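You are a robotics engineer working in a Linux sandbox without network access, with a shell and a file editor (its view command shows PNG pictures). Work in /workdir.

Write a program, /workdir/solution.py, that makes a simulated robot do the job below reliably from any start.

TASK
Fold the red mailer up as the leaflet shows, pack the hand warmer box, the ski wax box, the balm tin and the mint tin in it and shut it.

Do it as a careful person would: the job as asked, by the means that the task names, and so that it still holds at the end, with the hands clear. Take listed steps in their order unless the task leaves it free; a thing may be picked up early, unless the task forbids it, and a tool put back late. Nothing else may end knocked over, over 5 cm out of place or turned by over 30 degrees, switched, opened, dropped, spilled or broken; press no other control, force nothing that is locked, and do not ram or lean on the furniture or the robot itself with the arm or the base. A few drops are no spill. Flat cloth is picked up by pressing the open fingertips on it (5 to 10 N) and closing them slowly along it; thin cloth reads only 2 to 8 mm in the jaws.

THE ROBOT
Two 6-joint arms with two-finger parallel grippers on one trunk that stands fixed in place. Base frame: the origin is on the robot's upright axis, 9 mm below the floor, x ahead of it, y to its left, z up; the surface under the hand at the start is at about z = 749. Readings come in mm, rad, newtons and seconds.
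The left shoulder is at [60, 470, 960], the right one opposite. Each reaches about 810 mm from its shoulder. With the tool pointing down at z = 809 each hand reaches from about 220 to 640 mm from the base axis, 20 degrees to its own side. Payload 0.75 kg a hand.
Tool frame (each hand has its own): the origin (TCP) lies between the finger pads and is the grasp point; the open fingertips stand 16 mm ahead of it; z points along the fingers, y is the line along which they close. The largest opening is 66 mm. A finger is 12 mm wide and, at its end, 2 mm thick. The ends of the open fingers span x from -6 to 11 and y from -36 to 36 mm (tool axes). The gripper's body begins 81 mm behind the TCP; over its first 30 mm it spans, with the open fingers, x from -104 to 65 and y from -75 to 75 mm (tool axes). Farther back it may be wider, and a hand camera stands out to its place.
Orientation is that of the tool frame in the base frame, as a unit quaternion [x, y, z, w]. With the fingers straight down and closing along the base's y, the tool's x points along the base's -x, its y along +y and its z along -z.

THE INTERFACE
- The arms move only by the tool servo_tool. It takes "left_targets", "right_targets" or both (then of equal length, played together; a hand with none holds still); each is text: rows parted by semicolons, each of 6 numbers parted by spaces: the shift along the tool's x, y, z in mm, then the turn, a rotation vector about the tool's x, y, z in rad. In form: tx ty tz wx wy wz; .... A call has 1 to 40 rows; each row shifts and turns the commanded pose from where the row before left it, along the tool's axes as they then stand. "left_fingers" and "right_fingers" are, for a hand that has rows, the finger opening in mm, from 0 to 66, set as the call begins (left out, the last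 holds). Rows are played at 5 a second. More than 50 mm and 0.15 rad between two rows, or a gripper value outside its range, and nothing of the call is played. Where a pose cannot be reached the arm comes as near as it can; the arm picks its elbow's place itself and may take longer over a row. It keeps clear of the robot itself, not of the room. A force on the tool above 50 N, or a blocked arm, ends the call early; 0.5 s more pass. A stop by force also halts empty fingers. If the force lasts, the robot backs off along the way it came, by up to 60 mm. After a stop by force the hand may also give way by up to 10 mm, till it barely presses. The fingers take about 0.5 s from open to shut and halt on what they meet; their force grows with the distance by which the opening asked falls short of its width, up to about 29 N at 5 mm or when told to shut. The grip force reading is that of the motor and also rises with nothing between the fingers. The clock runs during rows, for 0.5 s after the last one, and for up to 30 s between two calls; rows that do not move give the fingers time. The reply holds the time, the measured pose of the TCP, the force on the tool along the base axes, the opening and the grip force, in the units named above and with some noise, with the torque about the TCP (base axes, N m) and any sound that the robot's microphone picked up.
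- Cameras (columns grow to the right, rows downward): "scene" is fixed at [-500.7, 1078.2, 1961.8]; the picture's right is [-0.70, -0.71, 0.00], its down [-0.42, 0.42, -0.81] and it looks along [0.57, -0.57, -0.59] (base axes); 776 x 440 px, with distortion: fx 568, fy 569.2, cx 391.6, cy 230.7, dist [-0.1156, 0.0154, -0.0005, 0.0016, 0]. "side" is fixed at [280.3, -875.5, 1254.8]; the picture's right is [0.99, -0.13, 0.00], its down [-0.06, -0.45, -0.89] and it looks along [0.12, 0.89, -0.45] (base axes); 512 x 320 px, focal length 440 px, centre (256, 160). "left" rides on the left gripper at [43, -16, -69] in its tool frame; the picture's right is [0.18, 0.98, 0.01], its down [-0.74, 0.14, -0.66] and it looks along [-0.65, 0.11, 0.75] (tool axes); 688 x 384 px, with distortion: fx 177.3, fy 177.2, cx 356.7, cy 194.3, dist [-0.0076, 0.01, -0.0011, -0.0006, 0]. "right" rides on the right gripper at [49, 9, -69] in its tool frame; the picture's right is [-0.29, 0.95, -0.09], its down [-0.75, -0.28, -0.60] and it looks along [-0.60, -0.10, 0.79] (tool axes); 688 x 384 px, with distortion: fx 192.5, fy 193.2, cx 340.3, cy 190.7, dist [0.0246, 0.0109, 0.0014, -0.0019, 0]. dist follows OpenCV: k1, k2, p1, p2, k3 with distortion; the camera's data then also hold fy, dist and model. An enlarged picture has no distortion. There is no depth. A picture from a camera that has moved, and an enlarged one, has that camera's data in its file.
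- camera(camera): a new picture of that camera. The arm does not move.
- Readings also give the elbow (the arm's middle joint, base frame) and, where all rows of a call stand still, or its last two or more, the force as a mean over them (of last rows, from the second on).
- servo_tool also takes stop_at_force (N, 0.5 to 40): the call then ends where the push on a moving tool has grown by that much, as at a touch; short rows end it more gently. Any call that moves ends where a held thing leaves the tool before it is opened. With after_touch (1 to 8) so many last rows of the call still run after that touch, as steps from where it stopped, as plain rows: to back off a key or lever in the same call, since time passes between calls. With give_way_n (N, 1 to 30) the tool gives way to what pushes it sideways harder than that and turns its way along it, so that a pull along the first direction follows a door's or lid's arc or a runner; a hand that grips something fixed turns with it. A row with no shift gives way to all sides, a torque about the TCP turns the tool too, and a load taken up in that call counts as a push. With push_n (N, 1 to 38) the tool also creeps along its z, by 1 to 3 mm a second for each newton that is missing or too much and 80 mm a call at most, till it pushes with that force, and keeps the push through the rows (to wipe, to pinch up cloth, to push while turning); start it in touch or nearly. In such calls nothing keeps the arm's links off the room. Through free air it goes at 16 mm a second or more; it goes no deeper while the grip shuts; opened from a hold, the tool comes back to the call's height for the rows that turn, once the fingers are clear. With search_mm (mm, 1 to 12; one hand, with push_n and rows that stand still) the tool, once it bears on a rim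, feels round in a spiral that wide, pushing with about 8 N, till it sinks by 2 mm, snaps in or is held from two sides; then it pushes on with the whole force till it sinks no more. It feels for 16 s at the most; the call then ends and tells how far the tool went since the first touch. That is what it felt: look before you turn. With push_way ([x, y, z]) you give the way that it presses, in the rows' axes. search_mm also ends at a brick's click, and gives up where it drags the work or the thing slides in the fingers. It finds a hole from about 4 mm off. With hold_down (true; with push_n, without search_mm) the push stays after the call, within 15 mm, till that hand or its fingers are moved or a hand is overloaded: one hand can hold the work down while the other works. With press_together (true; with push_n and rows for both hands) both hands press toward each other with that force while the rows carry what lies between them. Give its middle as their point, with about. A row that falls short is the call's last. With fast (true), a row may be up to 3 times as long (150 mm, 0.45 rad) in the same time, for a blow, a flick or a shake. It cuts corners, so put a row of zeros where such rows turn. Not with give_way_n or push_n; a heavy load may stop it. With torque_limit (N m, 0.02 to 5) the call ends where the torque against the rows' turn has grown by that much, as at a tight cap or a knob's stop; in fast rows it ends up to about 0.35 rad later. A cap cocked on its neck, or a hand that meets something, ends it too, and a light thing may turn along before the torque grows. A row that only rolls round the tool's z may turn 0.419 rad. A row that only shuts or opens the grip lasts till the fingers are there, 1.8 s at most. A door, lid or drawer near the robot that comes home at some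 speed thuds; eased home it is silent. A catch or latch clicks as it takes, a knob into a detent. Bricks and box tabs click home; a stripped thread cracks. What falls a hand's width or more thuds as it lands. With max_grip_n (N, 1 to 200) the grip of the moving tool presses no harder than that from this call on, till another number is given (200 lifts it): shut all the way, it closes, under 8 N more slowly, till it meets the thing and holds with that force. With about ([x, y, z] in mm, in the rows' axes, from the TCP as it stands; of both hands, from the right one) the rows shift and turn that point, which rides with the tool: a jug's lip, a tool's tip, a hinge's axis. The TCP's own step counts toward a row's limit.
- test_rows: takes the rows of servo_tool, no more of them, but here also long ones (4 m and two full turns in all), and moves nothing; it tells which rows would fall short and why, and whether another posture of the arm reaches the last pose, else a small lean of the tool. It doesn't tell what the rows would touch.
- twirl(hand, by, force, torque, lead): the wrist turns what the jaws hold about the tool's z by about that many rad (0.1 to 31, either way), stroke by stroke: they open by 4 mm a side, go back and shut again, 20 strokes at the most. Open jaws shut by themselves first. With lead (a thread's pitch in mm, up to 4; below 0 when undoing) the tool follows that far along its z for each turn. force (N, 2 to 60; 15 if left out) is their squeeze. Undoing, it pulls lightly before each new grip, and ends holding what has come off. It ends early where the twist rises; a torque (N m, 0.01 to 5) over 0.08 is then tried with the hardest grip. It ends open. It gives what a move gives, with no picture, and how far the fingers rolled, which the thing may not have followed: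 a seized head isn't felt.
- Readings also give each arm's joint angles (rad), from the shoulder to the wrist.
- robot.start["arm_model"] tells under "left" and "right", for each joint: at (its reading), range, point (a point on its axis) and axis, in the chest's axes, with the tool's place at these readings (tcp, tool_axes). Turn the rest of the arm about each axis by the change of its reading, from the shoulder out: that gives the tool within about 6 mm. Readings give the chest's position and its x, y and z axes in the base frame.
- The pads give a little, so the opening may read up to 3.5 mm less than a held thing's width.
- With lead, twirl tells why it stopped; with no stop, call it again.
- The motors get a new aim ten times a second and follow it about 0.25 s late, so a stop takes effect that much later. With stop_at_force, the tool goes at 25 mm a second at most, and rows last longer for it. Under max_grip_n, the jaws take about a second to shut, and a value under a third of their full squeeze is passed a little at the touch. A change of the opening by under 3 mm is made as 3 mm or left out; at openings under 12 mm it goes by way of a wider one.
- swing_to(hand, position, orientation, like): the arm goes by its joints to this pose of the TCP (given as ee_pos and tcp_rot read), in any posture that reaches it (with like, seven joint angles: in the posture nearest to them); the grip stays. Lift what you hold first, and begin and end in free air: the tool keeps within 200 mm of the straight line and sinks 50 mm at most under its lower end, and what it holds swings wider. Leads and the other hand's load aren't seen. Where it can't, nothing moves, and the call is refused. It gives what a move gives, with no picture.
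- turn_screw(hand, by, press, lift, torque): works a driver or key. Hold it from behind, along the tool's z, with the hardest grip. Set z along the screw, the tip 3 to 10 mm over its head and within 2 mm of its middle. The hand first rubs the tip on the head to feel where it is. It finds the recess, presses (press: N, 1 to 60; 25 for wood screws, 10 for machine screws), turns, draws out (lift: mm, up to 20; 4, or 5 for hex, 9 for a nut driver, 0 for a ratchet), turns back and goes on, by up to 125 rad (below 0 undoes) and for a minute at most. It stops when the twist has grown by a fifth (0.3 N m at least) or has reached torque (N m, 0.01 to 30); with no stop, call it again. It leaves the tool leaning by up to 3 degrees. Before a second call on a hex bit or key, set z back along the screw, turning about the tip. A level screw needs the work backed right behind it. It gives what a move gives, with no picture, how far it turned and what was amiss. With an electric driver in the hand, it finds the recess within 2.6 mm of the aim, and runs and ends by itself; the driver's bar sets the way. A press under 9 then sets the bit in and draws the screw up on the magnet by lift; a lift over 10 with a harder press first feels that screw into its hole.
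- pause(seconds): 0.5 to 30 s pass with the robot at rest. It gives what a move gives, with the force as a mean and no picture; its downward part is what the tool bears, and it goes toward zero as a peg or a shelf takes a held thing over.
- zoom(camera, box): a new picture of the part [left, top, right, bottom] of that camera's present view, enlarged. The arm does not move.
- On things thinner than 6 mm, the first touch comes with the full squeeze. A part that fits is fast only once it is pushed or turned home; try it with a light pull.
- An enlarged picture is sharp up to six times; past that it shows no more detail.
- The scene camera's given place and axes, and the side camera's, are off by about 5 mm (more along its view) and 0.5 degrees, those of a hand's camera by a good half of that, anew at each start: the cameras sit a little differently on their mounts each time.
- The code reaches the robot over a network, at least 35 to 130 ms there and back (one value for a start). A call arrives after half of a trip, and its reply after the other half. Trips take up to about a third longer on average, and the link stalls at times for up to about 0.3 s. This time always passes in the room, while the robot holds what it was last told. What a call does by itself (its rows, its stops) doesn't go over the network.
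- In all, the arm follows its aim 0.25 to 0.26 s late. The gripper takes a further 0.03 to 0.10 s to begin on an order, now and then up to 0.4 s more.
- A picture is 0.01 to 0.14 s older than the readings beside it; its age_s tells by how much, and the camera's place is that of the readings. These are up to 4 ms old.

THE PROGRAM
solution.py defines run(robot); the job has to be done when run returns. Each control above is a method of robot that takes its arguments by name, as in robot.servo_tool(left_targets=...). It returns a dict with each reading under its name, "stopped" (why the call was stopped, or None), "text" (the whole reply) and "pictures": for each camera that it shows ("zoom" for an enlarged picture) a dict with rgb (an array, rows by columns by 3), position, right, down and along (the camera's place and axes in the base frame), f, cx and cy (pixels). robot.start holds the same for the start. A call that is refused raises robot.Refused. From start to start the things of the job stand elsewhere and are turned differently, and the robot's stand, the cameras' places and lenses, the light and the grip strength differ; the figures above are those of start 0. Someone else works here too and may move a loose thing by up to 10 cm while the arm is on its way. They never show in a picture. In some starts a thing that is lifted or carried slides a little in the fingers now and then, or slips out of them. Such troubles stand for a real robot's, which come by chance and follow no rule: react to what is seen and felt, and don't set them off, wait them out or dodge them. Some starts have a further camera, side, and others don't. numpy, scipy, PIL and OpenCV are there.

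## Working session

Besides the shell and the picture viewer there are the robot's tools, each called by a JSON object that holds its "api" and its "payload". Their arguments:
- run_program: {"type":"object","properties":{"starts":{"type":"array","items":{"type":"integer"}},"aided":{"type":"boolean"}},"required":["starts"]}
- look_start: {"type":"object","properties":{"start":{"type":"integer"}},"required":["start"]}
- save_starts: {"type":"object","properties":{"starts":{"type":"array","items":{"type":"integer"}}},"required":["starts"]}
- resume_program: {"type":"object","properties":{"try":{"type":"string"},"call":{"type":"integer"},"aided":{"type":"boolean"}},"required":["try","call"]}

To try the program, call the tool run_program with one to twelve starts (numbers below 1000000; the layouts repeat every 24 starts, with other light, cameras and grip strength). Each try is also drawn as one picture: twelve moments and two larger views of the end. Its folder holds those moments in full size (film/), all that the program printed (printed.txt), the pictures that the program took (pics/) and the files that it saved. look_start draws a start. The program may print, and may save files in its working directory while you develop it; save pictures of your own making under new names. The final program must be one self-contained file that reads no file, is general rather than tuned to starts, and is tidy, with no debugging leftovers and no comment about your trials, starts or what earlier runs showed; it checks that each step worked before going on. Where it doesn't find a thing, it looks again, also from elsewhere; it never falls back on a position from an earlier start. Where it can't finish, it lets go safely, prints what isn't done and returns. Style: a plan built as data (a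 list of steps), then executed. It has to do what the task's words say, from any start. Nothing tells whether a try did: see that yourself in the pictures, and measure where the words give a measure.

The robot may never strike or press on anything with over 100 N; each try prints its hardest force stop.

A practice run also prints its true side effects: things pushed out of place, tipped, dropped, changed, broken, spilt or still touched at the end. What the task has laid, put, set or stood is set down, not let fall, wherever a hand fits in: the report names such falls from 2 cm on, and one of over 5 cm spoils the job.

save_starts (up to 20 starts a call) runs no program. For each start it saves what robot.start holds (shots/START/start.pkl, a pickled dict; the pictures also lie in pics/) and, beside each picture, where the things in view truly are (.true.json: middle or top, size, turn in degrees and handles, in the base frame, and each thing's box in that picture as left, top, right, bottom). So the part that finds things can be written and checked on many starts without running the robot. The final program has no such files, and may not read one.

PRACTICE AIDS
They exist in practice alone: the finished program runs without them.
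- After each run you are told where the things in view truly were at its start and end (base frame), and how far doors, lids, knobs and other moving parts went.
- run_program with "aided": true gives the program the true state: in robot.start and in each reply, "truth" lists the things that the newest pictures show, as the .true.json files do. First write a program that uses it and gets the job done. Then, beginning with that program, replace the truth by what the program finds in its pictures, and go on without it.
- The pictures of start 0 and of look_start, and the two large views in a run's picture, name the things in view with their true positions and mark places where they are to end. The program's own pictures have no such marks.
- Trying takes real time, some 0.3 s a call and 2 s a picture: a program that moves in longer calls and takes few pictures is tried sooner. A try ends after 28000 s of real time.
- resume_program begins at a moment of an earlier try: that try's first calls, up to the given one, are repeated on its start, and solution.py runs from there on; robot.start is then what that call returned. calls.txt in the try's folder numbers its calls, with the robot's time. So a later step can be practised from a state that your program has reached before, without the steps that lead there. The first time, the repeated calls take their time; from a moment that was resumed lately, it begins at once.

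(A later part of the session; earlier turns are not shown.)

```bash
cd /workdir && cat src/57_handler.py
```

```text
# ---------------------------------------------------------------- taking hold of the mailer and shifting it

WORK_PLACE, LEEWAY = vec(395, -25, -95), vec(25, 40, 12)      # x, y and turn of the mailer that suit both arms
MIDDLE = vec(0, 60, 0)               # of the flat blank
CRANK = 40                           # degrees by which the hand tips to lift a flat flap
SETTING = 8                          # seconds for which a crease is held, so that it springs back less
LIFTED = 12                          # degrees from which a finger gets under a flap
RAISED = 25                          # degrees from which a hand gets round a wall

# Flaps that may serve as handles: a point on the crease, the way from there to the free edge in degrees, and how far
# that is. The lid's wings are not among them, since a bent one is in the hands' way when the side walls are rolled.
Flap = collections.namedtuple("Flap", "root toward length")
FLAPS = {"front ear+": Flap((90, -73), 0, 46.5), "front ear-": Flap((-90, -73), 180, 46.5),
         "back ear+": Flap((90, 73), 0, 46.5), "back ear-": Flap((-90, 73), 180, 46.5),
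         "tuck": Flap((0, 208.5), 90, 51.2)}


def from_edge(flap, by):
    return flap.root + turn(EZ, flap.toward)[:2, 0] * (flap.length - by)


class Pinch(Way):
    """A way to take a panel by its faces, with the hand set as for the first key, and to lead it through the rest:
    one leg for each key, and a last one that carries the mailer through the poses of a route. The fingertips come
    and go along the panel as it stands by itself."""

    def __init__(self, hand, folds, panel, at, toward, *keys, route=(), rolls=ROLLS):
        def grip(angles):
            return pinch_pose(angles, panel, at, toward, self.thick)

        def along(angles, T):
            return [pose(p=tip_of(backed(grip(angles), by)) - tip_of(T)) @ T for by in (0, 35)]

        wall = [name for name in CREASES if panel.startswith("outer") and name[-1] == panel[-1] and "wing" not in name]
        self.thick, self.route = WALL if wall else CARD, route
        self.stages = [[{**folds, **keys[0]}]]
        self.folds = {crease: max(folds[crease], 0.6 * angle - 5) for crease, angle in keys[0].items()}
        for key in keys[1:]:
            self.stages.append(stages(self.stages[-1][-1], key))
            self.folds.update(key)
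        (held,), *self.legs = [list(map(grip, leg)) for leg in self.stages]
        poses, after = sum(self.legs, along(folds, held)[::-1] + [held]), {**folds, **self.folds}
        scenes = [card(angles, panel, *wall) for angles in sum(self.stages, [folds, folds])]
        end, last = route[-1] if route else np.eye(4), poses[-1]
        self.legs += [[T @ last for T in route]] * bool(route)
        poses += [T @ last for T in route] + [end @ T for T in along(after, last)]
        scenes += [apply(T, scenes[-1]) for T in route] + [apply(end, card(after, panel, *wall))] * 2
        super().__init__(hand, poses, self.thick + 3, scenes, rolls=rolls)


def by_side_wall(side, lean=25):
    """Arguments for a Pinch on a finished side wall."""
    return "outer" + TAG[side], (side * 134, -5), 90 - side * (90 + lean), {}


class Handler(Mover):
    """Takes hold of the card, and shifts the mailer to where the arms have room for the next fold."""

    def pinch(self, way, opening=26, first=True):
        """Take hold of the card. first: the other hand does not hold it."""
        if first:
            self.withdraw(OTHER[way.hand])
        self.begin([way], opening)
        if first:
            self.glance(way.hand)
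        self.work({way.hand: way.poses[1:2]}, step=8)
        self.work({way.hand: [way.poses[2]] * 3}, opening=0, max_grip_n=200 if way.thick == CARD else 20)
        if not 0.3 * way.thick < self.arms[way.hand].width < way.thick + 2:
            raise Trouble("the fingers missed the card")

    def lead_on(self, way, presses=()):
        """presses: for each leg after which the crease is given time to set, the force that holds it down."""
        self.folds.update(way.folds)
        step = 4 if way.route and self.contents else 12          # a jerk would shift what lies in the mailer
        for leg, press in itertools.zip_longest(way.legs, presses):
            self.work({way.hand: leg}, step=step, push=(0, 0, -(press or 0)))
            if press is not None:
                self.wait(SETTING)

    def let_go(self, hand, opening=26, by=35):
        arm = self.arms[hand]
        self.grip(hand, opening)
        self.move({hand: [backed(arm.true_pose(arm.aim), by)]}, step=12)

    def fold(self, way, *presses, first=True):
        self.pinch(way, first=first)
        self.lead_on(way, presses)
        self.grip(way.hand, 26)
        self.work({way.hand: way.poses[-2:]}, step=10)

    def cranking(self, flap):
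        """Ways to lift a flat flap. A fingertip that bears on a crease sticks in it, so it is set well behind."""
        at = from_edge(FLAPS[flap], self.random.uniform(60, 62))
        level = [panel for panel, T in panel_poses(self.folds).items() if T[2, 2] > 0.98]
        around = card(self.folds, *level, flap, PANELS[flap][0])
        stances = [functools.partial(crank_pose, flap, at, lean) for lean in (0, 20, -20)]
        return [Way(hand, [stance(0, 66, 25), stance(0, 66), stance(CRANK, 66), stance(20, 66, 45)], 66, [around] * 4,
                    bears=(*at, 0), note=(flap, stance)) for hand in HANDS for stance in stances]

    def crank(self, way):
        """Lift a flat flap off the table: one fingertip pins the card down, the other draws the flap's edge up."""
        hand, (flap, stance) = way.hand, way.note
        arm, least = self.arms[hand], FLAPS[flap].length + 0.5
        push = self.box[:3, :3] @ np.cross(PANELS[flap][2], EZ) - 25 * EZ
        self.withdraw(OTHER[hand])
        self.begin([way])
        self.glance(hand)
        down = stance(self.random.uniform(-1.7, -1.1), arm.width)
        self.work({hand: [raised(down, 8)]})
        self.work({hand: [down]}, step=3)
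        self.work({hand: [down]}, push=push * EZ)
        self.work({hand: [down] * 5}, push=push * EZ, opening=least, max_grip_n=11)
        if arm.width > least + 1.5:
            self.folds[flap] = CRANK / 2
            tipping = [stance(s * CRANK, arm.width - (arm.width - least) * s * s / 2) for s in np.linspace(0.1, 1, 8)]
            self.work({hand: tipping}, push=push)
            self.work({hand: tipping[-1:]}, loose=True)
            self.work({hand: [stance(CRANK, 66)] * 3}, opening=66)
            self.work({hand: [stance(CRANK, 66, 10), way.poses[-1]]})
        else:
            self.work({hand: [raised(down, 25)]})
        self.look(hand, flap)

    def standing(self, box, shape, things):
        """How well the mailer lies at this pose: clear of other things, and with its floor on the table."""
        gap = things.query(apply(box, shape), distance_upper_bound=30)[0].min()
        return min(1, (gap - 8) / 18, (self.on_table(apply(box, CARD_POINTS["floor"])) + 25) / 30)

    def routes(self, goal, sense):
        """Rows of poses by which the mailer gets to a pose without brushing anything, turning in this sense."""
        shape, things = card(self.folds)[::2], cKDTree(self.things)
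        first, last = [np.r_[apply(T, MIDDLE)[:2], heading(T)] for T in (self.box, goal)]
        last[2] = first[2] + sense * ((sense * (last[2] - first[2]) + 30) % 360 - 30)
        need = min(0.3, self.standing(self.box, shape, things) - 0.25)
        for k in range(120):
            via = (first + last) / 2 + self.random.normal(size=3) * (8, 8, 2) * min(k, 12)
            route = [self.placed(*at) @ pose(p=-MIDDLE) for a, b in ((first, via), (via, last))
                     for at in np.linspace(a, b, 2 + int(np.linalg.norm((a - b) * (1, 1, 3)) / 25))[1:]]
            if all(self.standing(T, shape, things) > need for T in route):
                yield route

    def holds(self, flaps):
        """How the mailer can be held as it is folded now, or by these flaps: arguments for a Pinch."""
        if "inner-" in self.fast:
            return [by_side_wall(side, lean) for side in TAG for lean in (25, 40)]
        front = self.folds["front"]
        by_front = [("front", (x, -91), skew - 90, {"front": max(50, front)})
                    for x in (30, -30) for skew in (0, 35, -35)]
        by_flap = [(name, from_edge(FLAPS[name], 16), FLAPS[name].toward + skew, {name: max(50, self.folds[name])})
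                   for name in flaps for skew in (0, 35, -35)]
        return by_front if front > 55 else by_flap + [(*hold, {"front": 90}) for hold in by_front if front > RAISED]

    def shifting(self, routes, flaps):
        """A way to slide the mailer along one of these routes or, if no arm can go that far, a part of it; or None."""
        for share, route in itertools.product((1, 0.6, 0.3), routes):
            route = [inv(self.box) @ T for T in route[:math.ceil(share * len(route))]]
            ways = [Pinch(hand, self.folds, *hold, route=[raised(T, 3) for T in route] + route[-1:])
                    for hold in self.holds(flaps) for hand in HANDS]
            way = self.rate(ways, self.box, 0.2 * share)[1]
            if way:
                return way
        return None

    def shift(self, goal):
        """Slide the mailer to a pose by a flap; where none is to be had, lift one."""
        sense = math.copysign(1, heading(inv(self.box) @ goal))
        for _ in range(12):
            routes = list(itertools.islice(self.routes(goal, sense), 10))
            way = self.shifting(routes, [flap for flap in FLAPS if self.folds[flap] > LIFTED])
            if way:
                end = self.box @ way.route[-1]
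                self.fold(way)
                self.box = end
                self.look(way.hand, *way.folds)
                if np.allclose(end, goal):
                    return
                continue
            flat = [flap for flap in FLAPS if self.folds[flap] <= LIFTED
                    and self.folds["front" if "front" in flap else "back"] < RAISED]
            cranks = filter(None, (self.rate(self.cranking(flap), self.box, 0.15)[1] for flap in flat))
            way = next((way for way in cranks if self.shifting(routes, way.note[:1])), None)
            if way:
                self.crank(way)
            else:
                sense = -sense
        raise NoWay("there is no way to shift the mailer")

    def arrange(self, choices, near=WORK_PLACE):
        """See that the mailer lies where the arms have room for a move. choices gives, for each part of the move,
        the ways to do it; the best way for each part is returned. near: where to seek a place first."""
        def merit(at, least):
            box = self.placed(*at)
            worst = min(0.8, self.standing(box, shape, things))
            for ways in parts:
                if worst > least:
                    worst = min(worst, self.rate(ways, box, least)[0])
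            return worst

        for enough in (0.45, 0.25, 0.1, 0):
            parts, shape, things, place = choices(), card(self.folds)[::2], cKDTree(self.things), self.unknowns()[PLACE]
            now = merit(place, -2)
            best = now - 0.2
            for k in range(400 * (now < enough)):
                at = (self.random.normal(near, LEEWAY * (0.3 + k / 80)) if k < 240 and k % 4 < 3
                      else self.random.normal(place, LEEWAY / 3))
                detour = 0.04 * np.linalg.norm((at - near) / LEEWAY)
                found = merit(at, best + detour) - detour
                if found > best + 1e-6:
                    best, place = found, at
            if now > 0 and best < now + 0.05:
                return [self.rate(ways, self.box)[1] for ways in parts]
            if merit(place, 0) <= 0:
                break
            self.shift(self.placed(*place))
        raise NoWay("the mailer has no place where the arms have room")
```

```bash
cd /workdir && cat src/35_rig.py src/55_mover.py src/70_plan.py
```

```text
def slide(A, B, s):
    """A pose between two tool poses, with the fingertips on the straight line."""
    R = blend(A, B, s)[:3, :3]
    return pose(R, tip_of(A) * (1 - s) + tip_of(B) * s - R @ TIP)


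def steps_between(A, B, step, swivel):
    return max(1, math.ceil(max(np.linalg.norm(tip_of(A) - tip_of(B)) / step,
                                np.linalg.norm(rotvec(A[:3, :3].T @ B[:3, :3])) / swivel)))


def filled(poses, step=25.0, swivel=0.2):
    out = [poses[0]]
    for A, B in zip(poses, poses[1:]):
        n = steps_between(A, B, step, swivel)
        out += [slide(A, B, (k + 1) / n) for k in range(n)]
    return out


ROLLS = (np.eye(4), pose(p=TIP) @ pose(turn(EZ, 180)) @ pose(p=-TIP))


class Way:
    """Tool poses for a hand to pass. scenes: for each pose to be checked, the card to keep off; bears: where it
    presses, so that the table has to be under it; rolls: how the hand may face; note: for whoever made it."""

    def __init__(self, hand, poses, opening, scenes=None, bears=None, rolls=ROLLS, note=None):
        self.hand, self.opening, self.bears, self.rolls, self.note = hand, opening, bears, rolls, note
        self.poses, self.dense = np.array(poses), np.array(filled(poses))
        self.scenes = scenes or [NOTHING] * len(poses)


class Rig:
    """Both arms, and what is known of the things that they have to keep clear of."""

    def __init__(self, robot):
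        self.robot = robot
        self.arms = {hand: Arm(hand, robot.start) for hand in HANDS}
        self.table = 742.0           # height of the table top
        self.box = None              # pose of the mailer
        self.folds = dict.fromkeys(CREASES, 0.0)
        self.edge = None             # a frame on the table's near edge, x toward the table
        self.things = np.array([(500 + 0.5 * z, y, 742 + z) for y in range(-700, 701, 25) for z in range(0, 400, 25)])
        self.rolls = dict.fromkeys(HANDS, ROLLS[0])
        self.shunned = {hand: [] for hand in HANDS}      # postures to which no way was found
        self.heard = ""
        self.random = np.random.default_rng(0)

    def take(self, reply):
        for arm in self.arms.values():
            arm.read(reply)
        self.heard += reply["text"]

    def heed(self, stop):
        """A stop leaves both arms commanded to where they are."""
        if stop:
            for arm in self.arms.values():
                arm.rest_here()
            raise (Slipped if "left the tool" in stop else Trouble)("a move was cut short: " + stop.split(";")[0])

    def wait(self, seconds=0.5):
        self.take(self.robot.pause(seconds=seconds))

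    def card_points(self):
        return apply(self.box, card(self.folds))

    def on_table(self, points):
        return np.min(apply(inv(self.edge), points)[..., 0])

    def arm_line(self, hand, q):
        frames = links(hand, q + self.arms[hand].zero)
        return np.vstack([np.linspace(frames[2][:3, 3], frames[4][:3, 3], 8),
                          apply(frames[-1], [(0, 0, -165), (0, 0, -130)])])

    def clearance(self, hand, q, opening, points, other=True, tips=True):
        """The least gap between this arm and the table, the robot's platform, the other arm and some points."""
        T, line = self.arms[hand].true_pose(q), self.arm_line(hand, q)
        corners = apply(T, np.vstack(hand_hulls(opening)[0 if tips else 2:]))
        gaps = [corners[:, 2].min() - self.table, 4 * self.arms[hand].off_platform(q) + 8]
        near = points[np.linalg.norm(points - line[-1], axis=1) < 190]
        if len(near):
            gaps += [hand_gap(T, opening, near).min() - CARD / 2, cdist(line[:8], points[::5]).min() - 40]
        if other:
            arm = self.arms[OTHER[hand]]
            U, theirs = arm.true_pose(), self.arm_line(arm.hand, arm.q)
            gaps.append(cdist(line, theirs).min() - 75)
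            if gaps[-1] < 220:
                gaps += [hand_gap(T, opening, theirs).min() - 38, hand_gap(U, arm.width, line).min() - 38,
                         hand_gap(T, opening, apply(U, hand_points(arm.width))).min()]
        return min(gaps)

    def swing(self, hand, aim):
        arm = self.arms[hand]
        order = arm.lead(aim)
        T, s = forward(hand, order), -SIDE[hand]
        try:
            reply = self.robot.swing_to(hand=hand, position=T[:3, 3].tolist(),
                                        orientation=Rotation.from_matrix(T[:3, :3]).as_quat().tolist(),
                                        like=np.insert(order * vec(s, 1, 1, s, 1, s), 2, 0).tolist())
        except self.robot.Refused as refusal:
            arm.lead(arm.q.copy())
            raise NoWay("the %s arm cannot swing there: %s" % (hand, refusal))
        arm.command = T
        self.take(reply)
        self.heed(reply["stopped"])

    def clear_route(self, hand, goal, direct):
        """A short row of postures that takes an arm to these joint angles through free air; or None."""
        arm = self.arms[hand]
        start, width = arm.aim, arm.width
        points = self.things if self.box is None else np.vstack([self.card_points()[::2], self.things])
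        ends = [self.clearance(hand, q, width, points) for q in (start, goal)]

        def length(a, b):
            return np.linalg.norm((a - b) * vec(450, 450, 350, 200, 200, 100))

        def is_clear(route):
            for a, b in zip(route, route[1:]):
                for q in self.random.permutation(np.linspace(a, b, 2 + int(length(a, b) / 18))):
                    need = min([22] + [gap - 3 + 0.15 * length(q, end) for gap, end in zip(ends, (start, goal))])
                    if self.clearance(hand, q, width, points) < need:
                        return False
            return True

        def drawn_back(q, by):
            frames = links(hand, q)
            way = self.random.uniform(size=2) @ vec((-0.2, 0.5 * SIDE[hand], 0.8), -frames[-1][:3, 2])
            wrist = frames[4][:3, 3] + (way + self.random.normal(size=3) * 0.4) * by
            return np.r_[joints_for(hand, pose(p=wrist + WRIST_TO_TCP * EZ))[0][:3], q[3:]]

        routes = [[start, goal]] * direct
        for k in range(240):
            between = start + (goal - start) * self.random.uniform(size=6)
            vias = [drawn_back(q, 40 + k) for q in ([between], [start, goal], [start, between, goal])[k % 3]]
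            if all(((q > JOINT_LOW + 0.03) & (q < JOINT_HIGH - 0.03)).all() and q[2] > 0.4 for q in vias):
                routes.append([start, *vias, goal])
        routes.sort(key=lambda route: sum(60 + length(a, b) for a, b in zip(route, route[1:])))
        return next(filter(is_clear, routes), None)

    def travel(self, hand, goal, opening=None, tries=4):
        """Swing through free air to these joint angles, by a detour where the direct way is not clear."""
        def hops(a, b):
            """The robot swings by a way of its own where the direct one is much bent, so that is gone in parts."""
            path = np.array([forward(hand, q)[:3, 3] for q in np.linspace(a, b, 15)])
            bend = np.linalg.norm(path - np.linspace(path[0], path[-1], 15), axis=1).max()
            if bend < 140 and path[:, 2].min() > path[[0, -1], 2].min() - 30:
                return [b]
            return hops(a, (a + b) / 2) + hops((a + b) / 2, b)

        for route in filter(None, (self.clear_route(hand, goal, k == 0) for k in range(tries))):
            with contextlib.suppress(NoWay):
                for q in sum(map(hops, route, route[1:]), []):
                    self.swing(hand, q)
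                break
        else:
            self.shunned[hand].append(goal)
            raise NoWay("the %s arm has no clear way" % hand)
        if opening is not None and abs(opening - self.arms[hand].width) > 1.5:
            self.grip(hand, opening)

    def withdraw(self, hand):
        """Take a hand up and over to its own side."""
        T = tool_at((320, SIDE[hand] * 420, self.table + 230), EZ, EY)
        if np.linalg.norm(tip_of(T) - tip_of(self.arms[hand].true_pose())) > 40:
            self.travel(hand, self.arms[hand].readings_for(T, vec(0, 0, 1.5, 0, 1.5, 0))[0])

    def play(self, aims, push=(0, 0, 0), loose=False, **options):
        """Servo along joint angles, for one hand or both. loose: it is no fault if the card leaves the fingers."""
        k, n, slips = 0, len(next(iter(aims.values()))), 0
        paths = {hand: aims.get(hand, [arm.aim] * n) for hand, arm in self.arms.items()}
        while k < n:
            try:
                for hand in HANDS * (slips > 0):
                    self.swing(hand, paths[hand][k])
                rows = {hand + "_targets": self.arms[hand].rows(path[k:k + 39] + path[k:k + 39][-1:], push)
                        for hand, path in aims.items()}
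                reply = self.robot.servo_tool(**rows, **options)
                self.take(reply)
                self.heed(reply["stopped"] or "out of reach" * ("out of reach" in reply["text"]))
                k += 39
            except Slipped as slip:
                slips += 1
                if not loose or slips > 6:
                    raise
                row = re.search(r"row (\d+)", str(slip))
                k = min(k + (max(0, int(row.group(1)) - 2) if row else 0), n - 1)

    def move(self, poses, step=20.0, swivel=0.13, opening=None, **options):
        """Lead the fingertips through poses (hand -> list; lists of one length), step mm at most in each row."""
        ways = {hand: [self.arms[hand].true_pose(self.arms[hand].aim)] + list(way) for hand, way in poses.items()}
        aims = {hand: [self.arms[hand].aim] for hand in ways}
        for k in range(1, len(next(iter(ways.values())))):
            n = max(steps_between(way[k - 1], way[k], step, swivel) for way in ways.values())
            for hand, way in ways.items():
                path, room = self.arms[hand].follow([slide(way[k - 1], way[k], (i + 1) / n) for i in range(n)],
                                                    aims[hand][-1])
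                if room < 0:
                    raise Trouble("the %s arm cannot follow the move" % hand)
                aims[hand] += path
        if opening is not None:
            options.update({hand + "_fingers": float(np.clip(opening, 0, 66)) for hand in ways})
        self.play({hand: path[1:] for hand, path in aims.items()}, **options)

    def grip(self, hand, opening, force=200, push=(0, 0, 0)):
        self.play({hand: [self.arms[hand].aim]}, push, max_grip_n=force, **{hand + "_fingers": opening})

    def rate(self, ways, frame, least=0.0, other=False):
        """The way that suits its arm best in this frame: its merit (up to 1), the way, its roll, the first joints."""
        best = (least, None, None, None)
        for way in ways:
            arm = self.arms[way.hand]
            limit = 1 if way.bears is None else min(1, (self.on_table(apply(frame, way.bears)) - 8) / 15)
            for roll in way.rolls:
                for room, q in arm.postures(frame @ way.dense @ roll, 18 * best[0]):
                    merit = min(room / 18, limit)
                    merit -= abs(merit) * (0.03 if other else 0.01) * np.abs(q - arm.aim).sum()
                    merit -= 0.5 * sum(np.abs(q - failed).sum() < 0.25 for failed in self.shunned[way.hand])
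                    path = arm.follow(frame @ way.poses @ roll, q)[0] if merit > best[0] else []
                    for at, scene in zip(path, way.scenes):
                        if merit > best[0]:
                            points = np.vstack([apply(frame, scene), self.things])
                            gap = self.clearance(way.hand, at, way.opening, points, other, False)
                            merit = min(merit, (gap + 5) / 10)
                    if merit > best[0]:
                        best = (merit, way, roll, q)
        return best

    def begin(self, ways, opening=None, frame=None):
        """Take a hand to the start of the best of these ways, which lie in the mailer's frame if in no other."""
        _, way, roll, q = self.rate(ways, self.box if frame is None else frame, other=True)
        if way is None:
            raise NoWay("no posture of the arm has room for this")
        self.rolls[way.hand] = roll
        self.travel(way.hand, q, way.opening if opening is None else opening)
        return way

    def work(self, poses, **options):
        """Move through poses given in the mailer's frame, with each hand facing as it began."""
        self.move({hand: [self.box @ T @ self.rolls[hand] for T in way] for hand, way in poses.items()}, **options)
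# ---------------------------------------------------------------- moving the goods

WORK_WIDTH = 330                     # the table is kept bare this far to either side of the robot's middle
LIFT = 35                            # height at which things are carried over the table
BASE = np.eye(4)


def grasp(place, lean, tilt=0):
    """Fingers on both long sides of a thing that lies at this pose, the wrist leaning toward its near end."""
    R = turn(EY, tilt)
    return place @ tool_at((0, 0, 7 + abs(tilt) / 6), R @ turn(EX, lean) @ EZ, R @ EX)


class Mover(Surveyor):
    """Carries the goods."""

    def carrying_ways(self, good, route, leans, tilts=(0,), rolls=ROLLS):
        """Ways to pick a thing up and to take it through the poses of a route. On the way there the mailer is given
        a wide berth; the hand turns early, late or all along."""
        around, ways = self.card_points(), []
        berth = np.vstack([around[k::6] + turn(EZ, 60 * k) @ EX * 32 for k in range(6)])
        for angle, lean, tilt in itertools.product(range(0, 360, 30 if good.round else 180), leans, tilts):
            start = grasp(good.pose @ pose(turn(EZ, angle)), lean, tilt)
            up, first, *rest = raised(start, LIFT), *[grasp(T, lean) for T in route]
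            for turned in (0.5, 0.9, 0.1)[:1 if good.round else 3]:
                halfway = pose(blend(up, first, turned)[:3, :3], blend(up, first, 0.5)[:3, 3])
                transit = filled([up, halfway, first], 50, 0.3)
                scenes = [around] * 3 + [berth] * (len(transit) - 1)
                scenes += [around if T[2, 3] > self.table + LIFT else NOTHING for T in route[1:]]
                ways += [Way(hand, [raised(start, 45), start] + transit + rest, min(66, good.size[0] + 16), scenes,
                             rolls=rolls, note=route) for hand in HANDS if SIDE[hand] * good.pose[1, 3] > -150]
        return ways

    def carry(self, good, way, exactly=False):
        """Pick a thing up and set it down, or else put it back. exactly: allow for how it sits in the fingers."""
        def is_held():
            return abs(arm.width - good.size[0] + 1) < 7

        hand, arm = way.hand, self.arms[way.hand]
        self.mind_things(but=good)
        self.withdraw(OTHER[hand])
        self.begin([way], frame=BASE)
        (_, start, *transit), route = np.split(way.poses @ self.rolls[hand], [1 - len(way.note)])
        if not np.linalg.norm(self.misplacement(hand, good, good.pose)) < 7:
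            raise Trouble("the %s has been moved" % good.name)
        self.move({hand: [start]}, step=8)
        self.grip(hand, 0, 9)
        if not is_held():
            raise Trouble("the fingers missed the " + good.name)
        try:
            self.move({hand: transit}, step=14)
            if exactly:
                route = pose(p=-np.nan_to_num(self.misplacement(hand, good, way.note[0]))) @ route
                self.check_place(self.latest[hand])
            self.move({hand: route[:-1]}, step=14)
            self.move({hand: route[-1:]}, step=3)
            if arm.lag()[2] > 7 or not is_held():
                raise Trouble("the %s has not got to its place" % good.name)
        except Trouble:
            self.swing(hand, arm.q)
            if is_held():
                path = [start, *transit, *route]
                reached = np.argmin([steps_between(T, arm.true_pose(), 1, 0.02) for T in path])
                self.move({hand: path[reached::-1]}, step=10)
            raise
        self.grip(hand, min(66, arm.width + 7))
        self.move({hand: [raised(route[-1], max(T[2, 3] for T in way.note) - way.note[-1][2, 3])]})

    def set_down(self, good, spots):
        """Carry a thing to the first of these spots on the table that is free and within reach."""
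        self.mind_things(but=good)
        taken = cKDTree(np.vstack([self.things, self.card_points()]) * (1, 1, 0))

        def is_free(place):
            points = apply(place, good.points())
            return min(self.on_table(points), *self.unsure.query(points)[0], *taken.query(points * (1, 1, 0))[0]) > 28

        places = list(filter(is_free, (self.placed(x, y, -90) for x, y, _ in spots)))[:12]
        for tilts, place in itertools.product(((0,), (12, -12)), places):
            route = [raised(place, LIFT), raised(place, 10), place]
            way = self.rate(self.carrying_ways(good, route, (0, 21, 35, 45), tilts), BASE, 0.1)[1]
            if way:
                self.carry(good, way)
                good.pose = place
                self.mind_things()
                return
        raise NoWay("there is no way to move the " + good.name)

    def park(self, good):
        """Set a thing down out of the way, on its own side of the table."""
        spots = block(range(240, 621, 20), np.sign(good.pose[1, 3]) * np.arange(WORK_WIDTH + 40, 500, 20), (0,))
        x, y, _ = abs(spots).T
        self.set_down(good, spots[np.argsort(abs(y - 410) + 0.3 * abs(x - 420) + 2 * np.maximum(0, 330 - x))])

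    def fetch(self, good):
        """Set a thing down where it is easier to pick up."""
        spots = block(range(340, 481, 20), np.sign(good.pose[1, 3]) * np.arange(200, 420, 20), (0,))
        spots = spots[np.linalg.norm((spots - good.pose[:3, 3])[:, :2], axis=1) > 30]
        x, y, _ = abs(spots).T
        self.set_down(good, spots[np.argsort(abs(y - 280) + abs(x - 410))])
# ---------------------------------------------------------------- the plan

Step = collections.namedtuple("Step", "what move done")
ROUNDS = 7                           # a step's move is repeated till the step is done, at most so often


def make_plan(p):
    def folded(least, *creases):
        return lambda: min(p.folds[crease] for crease in creases) >= least

    def packing(good, side, under=None):
        return Step("pack the " + good.name, lambda: p.pack(good, side, under), lambda: good.seat is not None)

    warmer, wax, balm, mint = p.goods
    return [
        Step("find the mailer and the things to pack", p.survey, lambda: p.unsure is not None),
        Step("clear the middle of the table", p.clear_table, lambda: not p.in_the_way()),
        Step("fold the front wall up", p.raise_front, lambda: p.folds["front"] >= 90 - 8 * p.flattened),
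        Step("fold the back wall up", p.raise_back, folded(54, "back")),
        Step("fold the left ears in", lambda: p.fold_ears(-1), folded(55, *ears(-1))),
        Step("fold the right ears in", lambda: p.fold_ears(1), folded(55, *ears(1))),
        Step("raise the right side wall and roll it in", lambda: p.roll_side(1), lambda: "inner+" in p.fast),
        Step("raise the left side wall and roll it in", lambda: p.roll_side(-1), lambda: "inner-" in p.fast),
        packing(warmer, -1),
        packing(wax, 1),
        packing(balm, -1, warmer),
        packing(mint, 1, wax),
        Step("fold the tuck flap and the lid's wings", p.fold_flaps, folded(40, "tuck", "wing+", "wing-")),
        Step("shut the lid", p.shut, lambda: p.pressed_home and p.folds["lid"] > 78),
    ]


def run(robot):
    packer = Packer(robot)
    plan = make_plan(packer)
    for k, step in enumerate(plan):
        for _ in range(ROUNDS):
            if not step.done() and not packer.lost:
                try:
                    step.move()
                except Trouble as trouble:
                    print("While trying to %s: %s." % (step.what, trouble))
                    packer.recover()
        if not step.done() or packer.lost:
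            print("Not done: " + "; ".join(step.what for step in plan[k:]) + ".")
            break
    else:
        print("The mailer is folded, packed and shut.")
    for hand in HANDS:
        with contextlib.suppress(Trouble):
            packer.withdraw(hand)
```

```bash
cd /workdir && cat src/20_model.py src/25_grips.py
```

```text
# ---------------------------------------------------------------- the mailer and the hands as shapes
# Mailer frame: origin on the table under the middle of the floor panel, x along the floor, y toward the lid.

CARD, WALL = 2.8, 9.6                # thickness of the card and of a finished side wall


def mailer_panels():
    """name -> (parent, point on the crease, crease axis, outline on the flat blank)."""
    def both(half):
        return half + [(-x, y) for x, y in reversed(half)]

    ear = [(90, 54.3), (132.5, 54.3), (136.5, 58.5), (136.5, 91), (112, 105), (90, 106.5)]
    wing = [(82, 111.5), (90, 112.5), (98, 116.5), (106, 122), (116, 132), (125, 145), (130.7, 153), (130.7, 185),
            (82, 201.5)]
    panels = {
        "floor": (None, (0, 0), EX, both([(93.3, -51.5), (93.3, 51.5)])),
        "front": ("floor", (0, -51.5), -EX, both([(90, -108.7), (90, -51.5)])),
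        "back": ("floor", (0, 51.5), EX, both([(90, 51.5), (90, 109.4)])),
        "lid": ("back", (0, 109.4), EX, both([(82, 109.4), (82, 208.5)])),
        "tuck": ("lid", (0, 208.5), EX, both([(77.3, 208.5), (77.3, 237), (75.5, 246), (70.5, 253), (63, 258),
                                              (54.5, 259.7)])),
    }
    for tag, s in (("+", 1), ("-", -1)):
        for name, parent, x, outline in (
                ("outer", "floor", 93.3, [(93.3, -52.6), (151.3, -52.6), (151.3, 52.6), (93.3, 52.6)]),
                ("top", "outer" + tag, 151.3, [(151.3, -48.5), (158.1, -48.3), (158.1, 48.3), (151.3, 48.5)]),
                ("inner", "top" + tag, 158.1, [(158.1, -48.3), (213.2, -45.6), (213.2, 45.6), (158.1, 48.3)]),
                ("front ear", "front", 90, [(x, -y) for x, y in reversed(ear)]),
                ("back ear", "back", 90, ear),
                ("wing", "lid", 82, wing)):
            panels[name + tag] = (parent, (s * x, 0), -s * EY, [(s * u, v) for u, v in outline[::s]])
    return {name: (parent, vec(*at, CARD / 2), axis, np.array(outline, float))
            for name, (parent, at, axis, outline) in panels.items()}


PANELS = mailer_panels()
CREASES = [name for name in PANELS if name != "floor"]


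def panel_poses(folds):
    """For crease angles in degrees: what carries each panel from the flat blank to its place."""
    poses = {"floor": np.eye(4)}
    for name in CREASES:
        parent, at, axis, _ = PANELS[name]
        R = rot(axis * math.radians(folds.get(name, 0.0)))
        poses[name] = poses[parent] @ pose(R, at - R @ at)
    return poses


def inside_by(outline, points):
    """How far 2-D points lie inside a convex anticlockwise outline (below 0: outside)."""
    along = np.roll(outline, -1, 0) - outline
    inward = np.c_[-along[:, 1], along[:, 0]] / np.linalg.norm(along, axis=1)[:, None]
    return (points @ inward.T - (outline * inward).sum(1)).min(-1)


TIP = vec(2.5, 0, 15.5)


def block(xs, ys, zs):
    return np.stack(np.meshgrid(xs, ys, zs, indexing="ij"), -1).reshape(-1, 3).astype(float)


def finger_hull(s):
    sections = ((0, -5.6, 5.6, 0, 1.8), (44, -21.5, 16, 4.4, 24.5), (60, -27.5, 22, 6, 27.5), (70, -31, 26, 7, 27.7),
                (91, -22.5, 17.5, 7.3, 27.7))
    return np.array([TIP + (x, s * y, -up) for up, x0, x1, y0, y1 in sections for x in (x0, x1) for y in (y0, y1)])


# The convex pieces of a shut gripper in the tool frame, each with the way that it moves as the jaws open.
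HAND = [(ConvexHull(corners), way) for corners, way in (
    (finger_hull(1), 0.5), (finger_hull(-1), -0.5),
    (np.vstack([block((-19, 19), (-75, 75), (-75.5,)), block((-24, 24), (-75, 75), (-102,))]), 0),
    (block((-37, 19), (-22, 22), (-90, -175)), 0), (block((-30, 30), (-30, 30), (-175, -225)), 0),
    (np.vstack([block((19,), (-25, 25), (-84, -102)), block((48, 78), (-34, 34), (-70, -98))]), 0),
    (np.array([(x, y, z) for x, z in ((-116, -122), (-104, -100), (-37, -122), (-37, -138), (-75, -141))
               for y in (-23, 23)], float), 0))]


def hand_hulls(opening):
    return [hull.points + EY * way * opening for hull, way in HAND]


HAND_CORNERS = np.vstack(hand_hulls(66))


def hand_gap(T, opening, points):
    """How far each point lies outside a gripper at pose T."""
    points = apply(inv(T), points)
    return np.min([((points - EY * way * opening) @ hull.equations[:, :3].T + hull.equations[:, 3]).max(1)
                   for hull, way in HAND], 0)


def spread(outline, step):
    """Points along the rim of a panel and, more thinly, over its face."""
    rim = [a + (b - a) * s for a, b in zip(outline, np.roll(outline, -1, 0))
           for s in np.arange(0, 1, 1 / math.ceil(np.linalg.norm(b - a) / step))]
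    low, high = outline.min(0), outline.max(0)
    face = np.mgrid[low[0]:high[0]:2 * step, low[1]:high[1]:2 * step].reshape(2, -1).T
    points = np.vstack([rim, face[inside_by(outline, face) > 2]])
    return np.c_[points, np.full(len(points), CARD / 2)]


CARD_POINTS = {name: spread(panel[3], 5.0) for name, panel in PANELS.items()}
HAND_EDGES = [np.vstack([np.linspace(a, b, 2 + int(np.linalg.norm(a - b) / 25))
                         for a, b in hull.points[hull.simplices[:, :2]]] + [hull.points]) for hull, _ in HAND]


def hand_points(opening):
    return np.vstack([points + EY * way * opening for points, (_, way) in zip(HAND_EDGES, HAND)])


def card(folds, *without):
    """Points all over the mailer when it is folded so, but for some panels. An upright lid gives way, so a slight
    bend of its flaps hardly counts."""
    eased = {flap: folds[flap] / 3 for flap in ("tuck", "wing+", "wing-") if folds[flap] < 35 < folds["back"]}
    poses = panel_poses({**folds, **eased})
    return np.vstack([NOTHING] + [apply(poses[name], CARD_POINTS[name]) for name in PANELS if name not in without])
# ---------------------------------------------------------------- ways to put the fingers on the card
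# All in the mailer's frame. A side is 1 (its panels end in "+") or -1.

TAG = {1: "+", -1: "-"}
WORKER = {1: "right", -1: "left"}    # the hand on each side when the front wall faces the robot


def tool_at(tip, back, across):
    """The tool pose with its fingertips' middle at tip, its wrist toward back and its y near across."""
    z = -unit(back)
    x = unit(np.cross(across, z))
    R = np.c_[x, np.cross(z, x), z]
    return pose(R, np.asarray(tip, float) - R @ TIP)


def tip_of(T):
    return apply(T, TIP)


def backed(T, by):
    return T @ pose(p=(0, 0, -by))


def raised(T, by):
    return pose(p=(0, 0, by)) @ T


def outside_point(folds, panel, at, off=0.0):
    return apply(panel_poses(folds)[panel], (*at, -off))


def stages(folds, key):
    """Crease angles from these on to those of a key, in small steps."""
    n = max(1, math.ceil(max(abs(angle - folds[crease]) for crease, angle in key.items()) / 9))
    return [{**folds, **{c: folds[c] + (angle - folds[c]) * (i + 1) / n for c, angle in key.items()}} for i in range(n)]


def pinch_pose(folds, panel, at, toward, thick=CARD):
    """Fingers on both faces of a panel at a point of the flat blank, the wrist toward an angle in its plane."""
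    return panel_poses(folds)[panel] @ tool_at((*at, thick / 2), turn(EZ, toward) @ EX, EZ)


def crank_pose(flap, at, lean, angle, opening, height=0.0):
    """One fingertip on the card at a point behind a flap's crease, the other toward its edge and raised by an angle.
    The hand leans along the crease, and so stands on the fingertips' corners."""
    axis = PANELS[flap][2]
    inward, R = np.cross(axis, EZ), turn(axis, angle)
    pivot = vec(*at, CARD + height + 2 * max(0.0, math.sin(math.radians(angle))))
    R = R @ turn(inward, lean)
    return tool_at(pivot + R @ (5.6 * np.sign(lean) * axis - inward * opening / 2), R @ EZ, R @ inward)


def scoop_pose(side, x, z, slope):
    """Fingers above and below a side strip, the wrist outward and up by slope, and leaning away from the lid."""
    R = turn(-side * EY, slope)
    return tool_at((side * x, -24, z), R @ EX * side - 0.35 * EY, R @ EZ)


def straddle(side, outer, top, inner):
    """One fingertip behind the inner wall and one behind the outer wall of a side strip: the pose and the opening."""
    folds = {"outer" + TAG[side]: outer, "top" + TAG[side]: top, "inner" + TAG[side]: inner}
    touch = outside_point(folds, "inner" + TAG[side], (side * 188, -8))
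    R = turn(side * EY, min(56, 180 - outer - (top + inner) / 2))
    across, normal = R @ EX * side, panel_poses(folds)["outer" + TAG[side]][:3, 2]
    opening = (outside_point(folds, "outer" + TAG[side], (side * 120, 0)) - touch) @ normal / (across @ normal + 1e-9)
    opening = opening if 0 < opening < 55 and outer >= 80 else 55
    skew = np.interp(outer + top + inner, (200, 260), (0, 0.45))
    return tool_at(touch + across * opening / 2, R @ EZ - skew * EY, across), opening


def wall_grip(side, height=42.0, opening=9.0, lean=0.0):
    """Fingers down both faces of a rolled side wall, the outer one on it."""
    R = turn(side * EY, lean)
    return tool_at(vec(side * 94.7, -5, height) - R @ EX * side * opening / 2, R @ EZ - 0.47 * EY, R @ EX * side)
```

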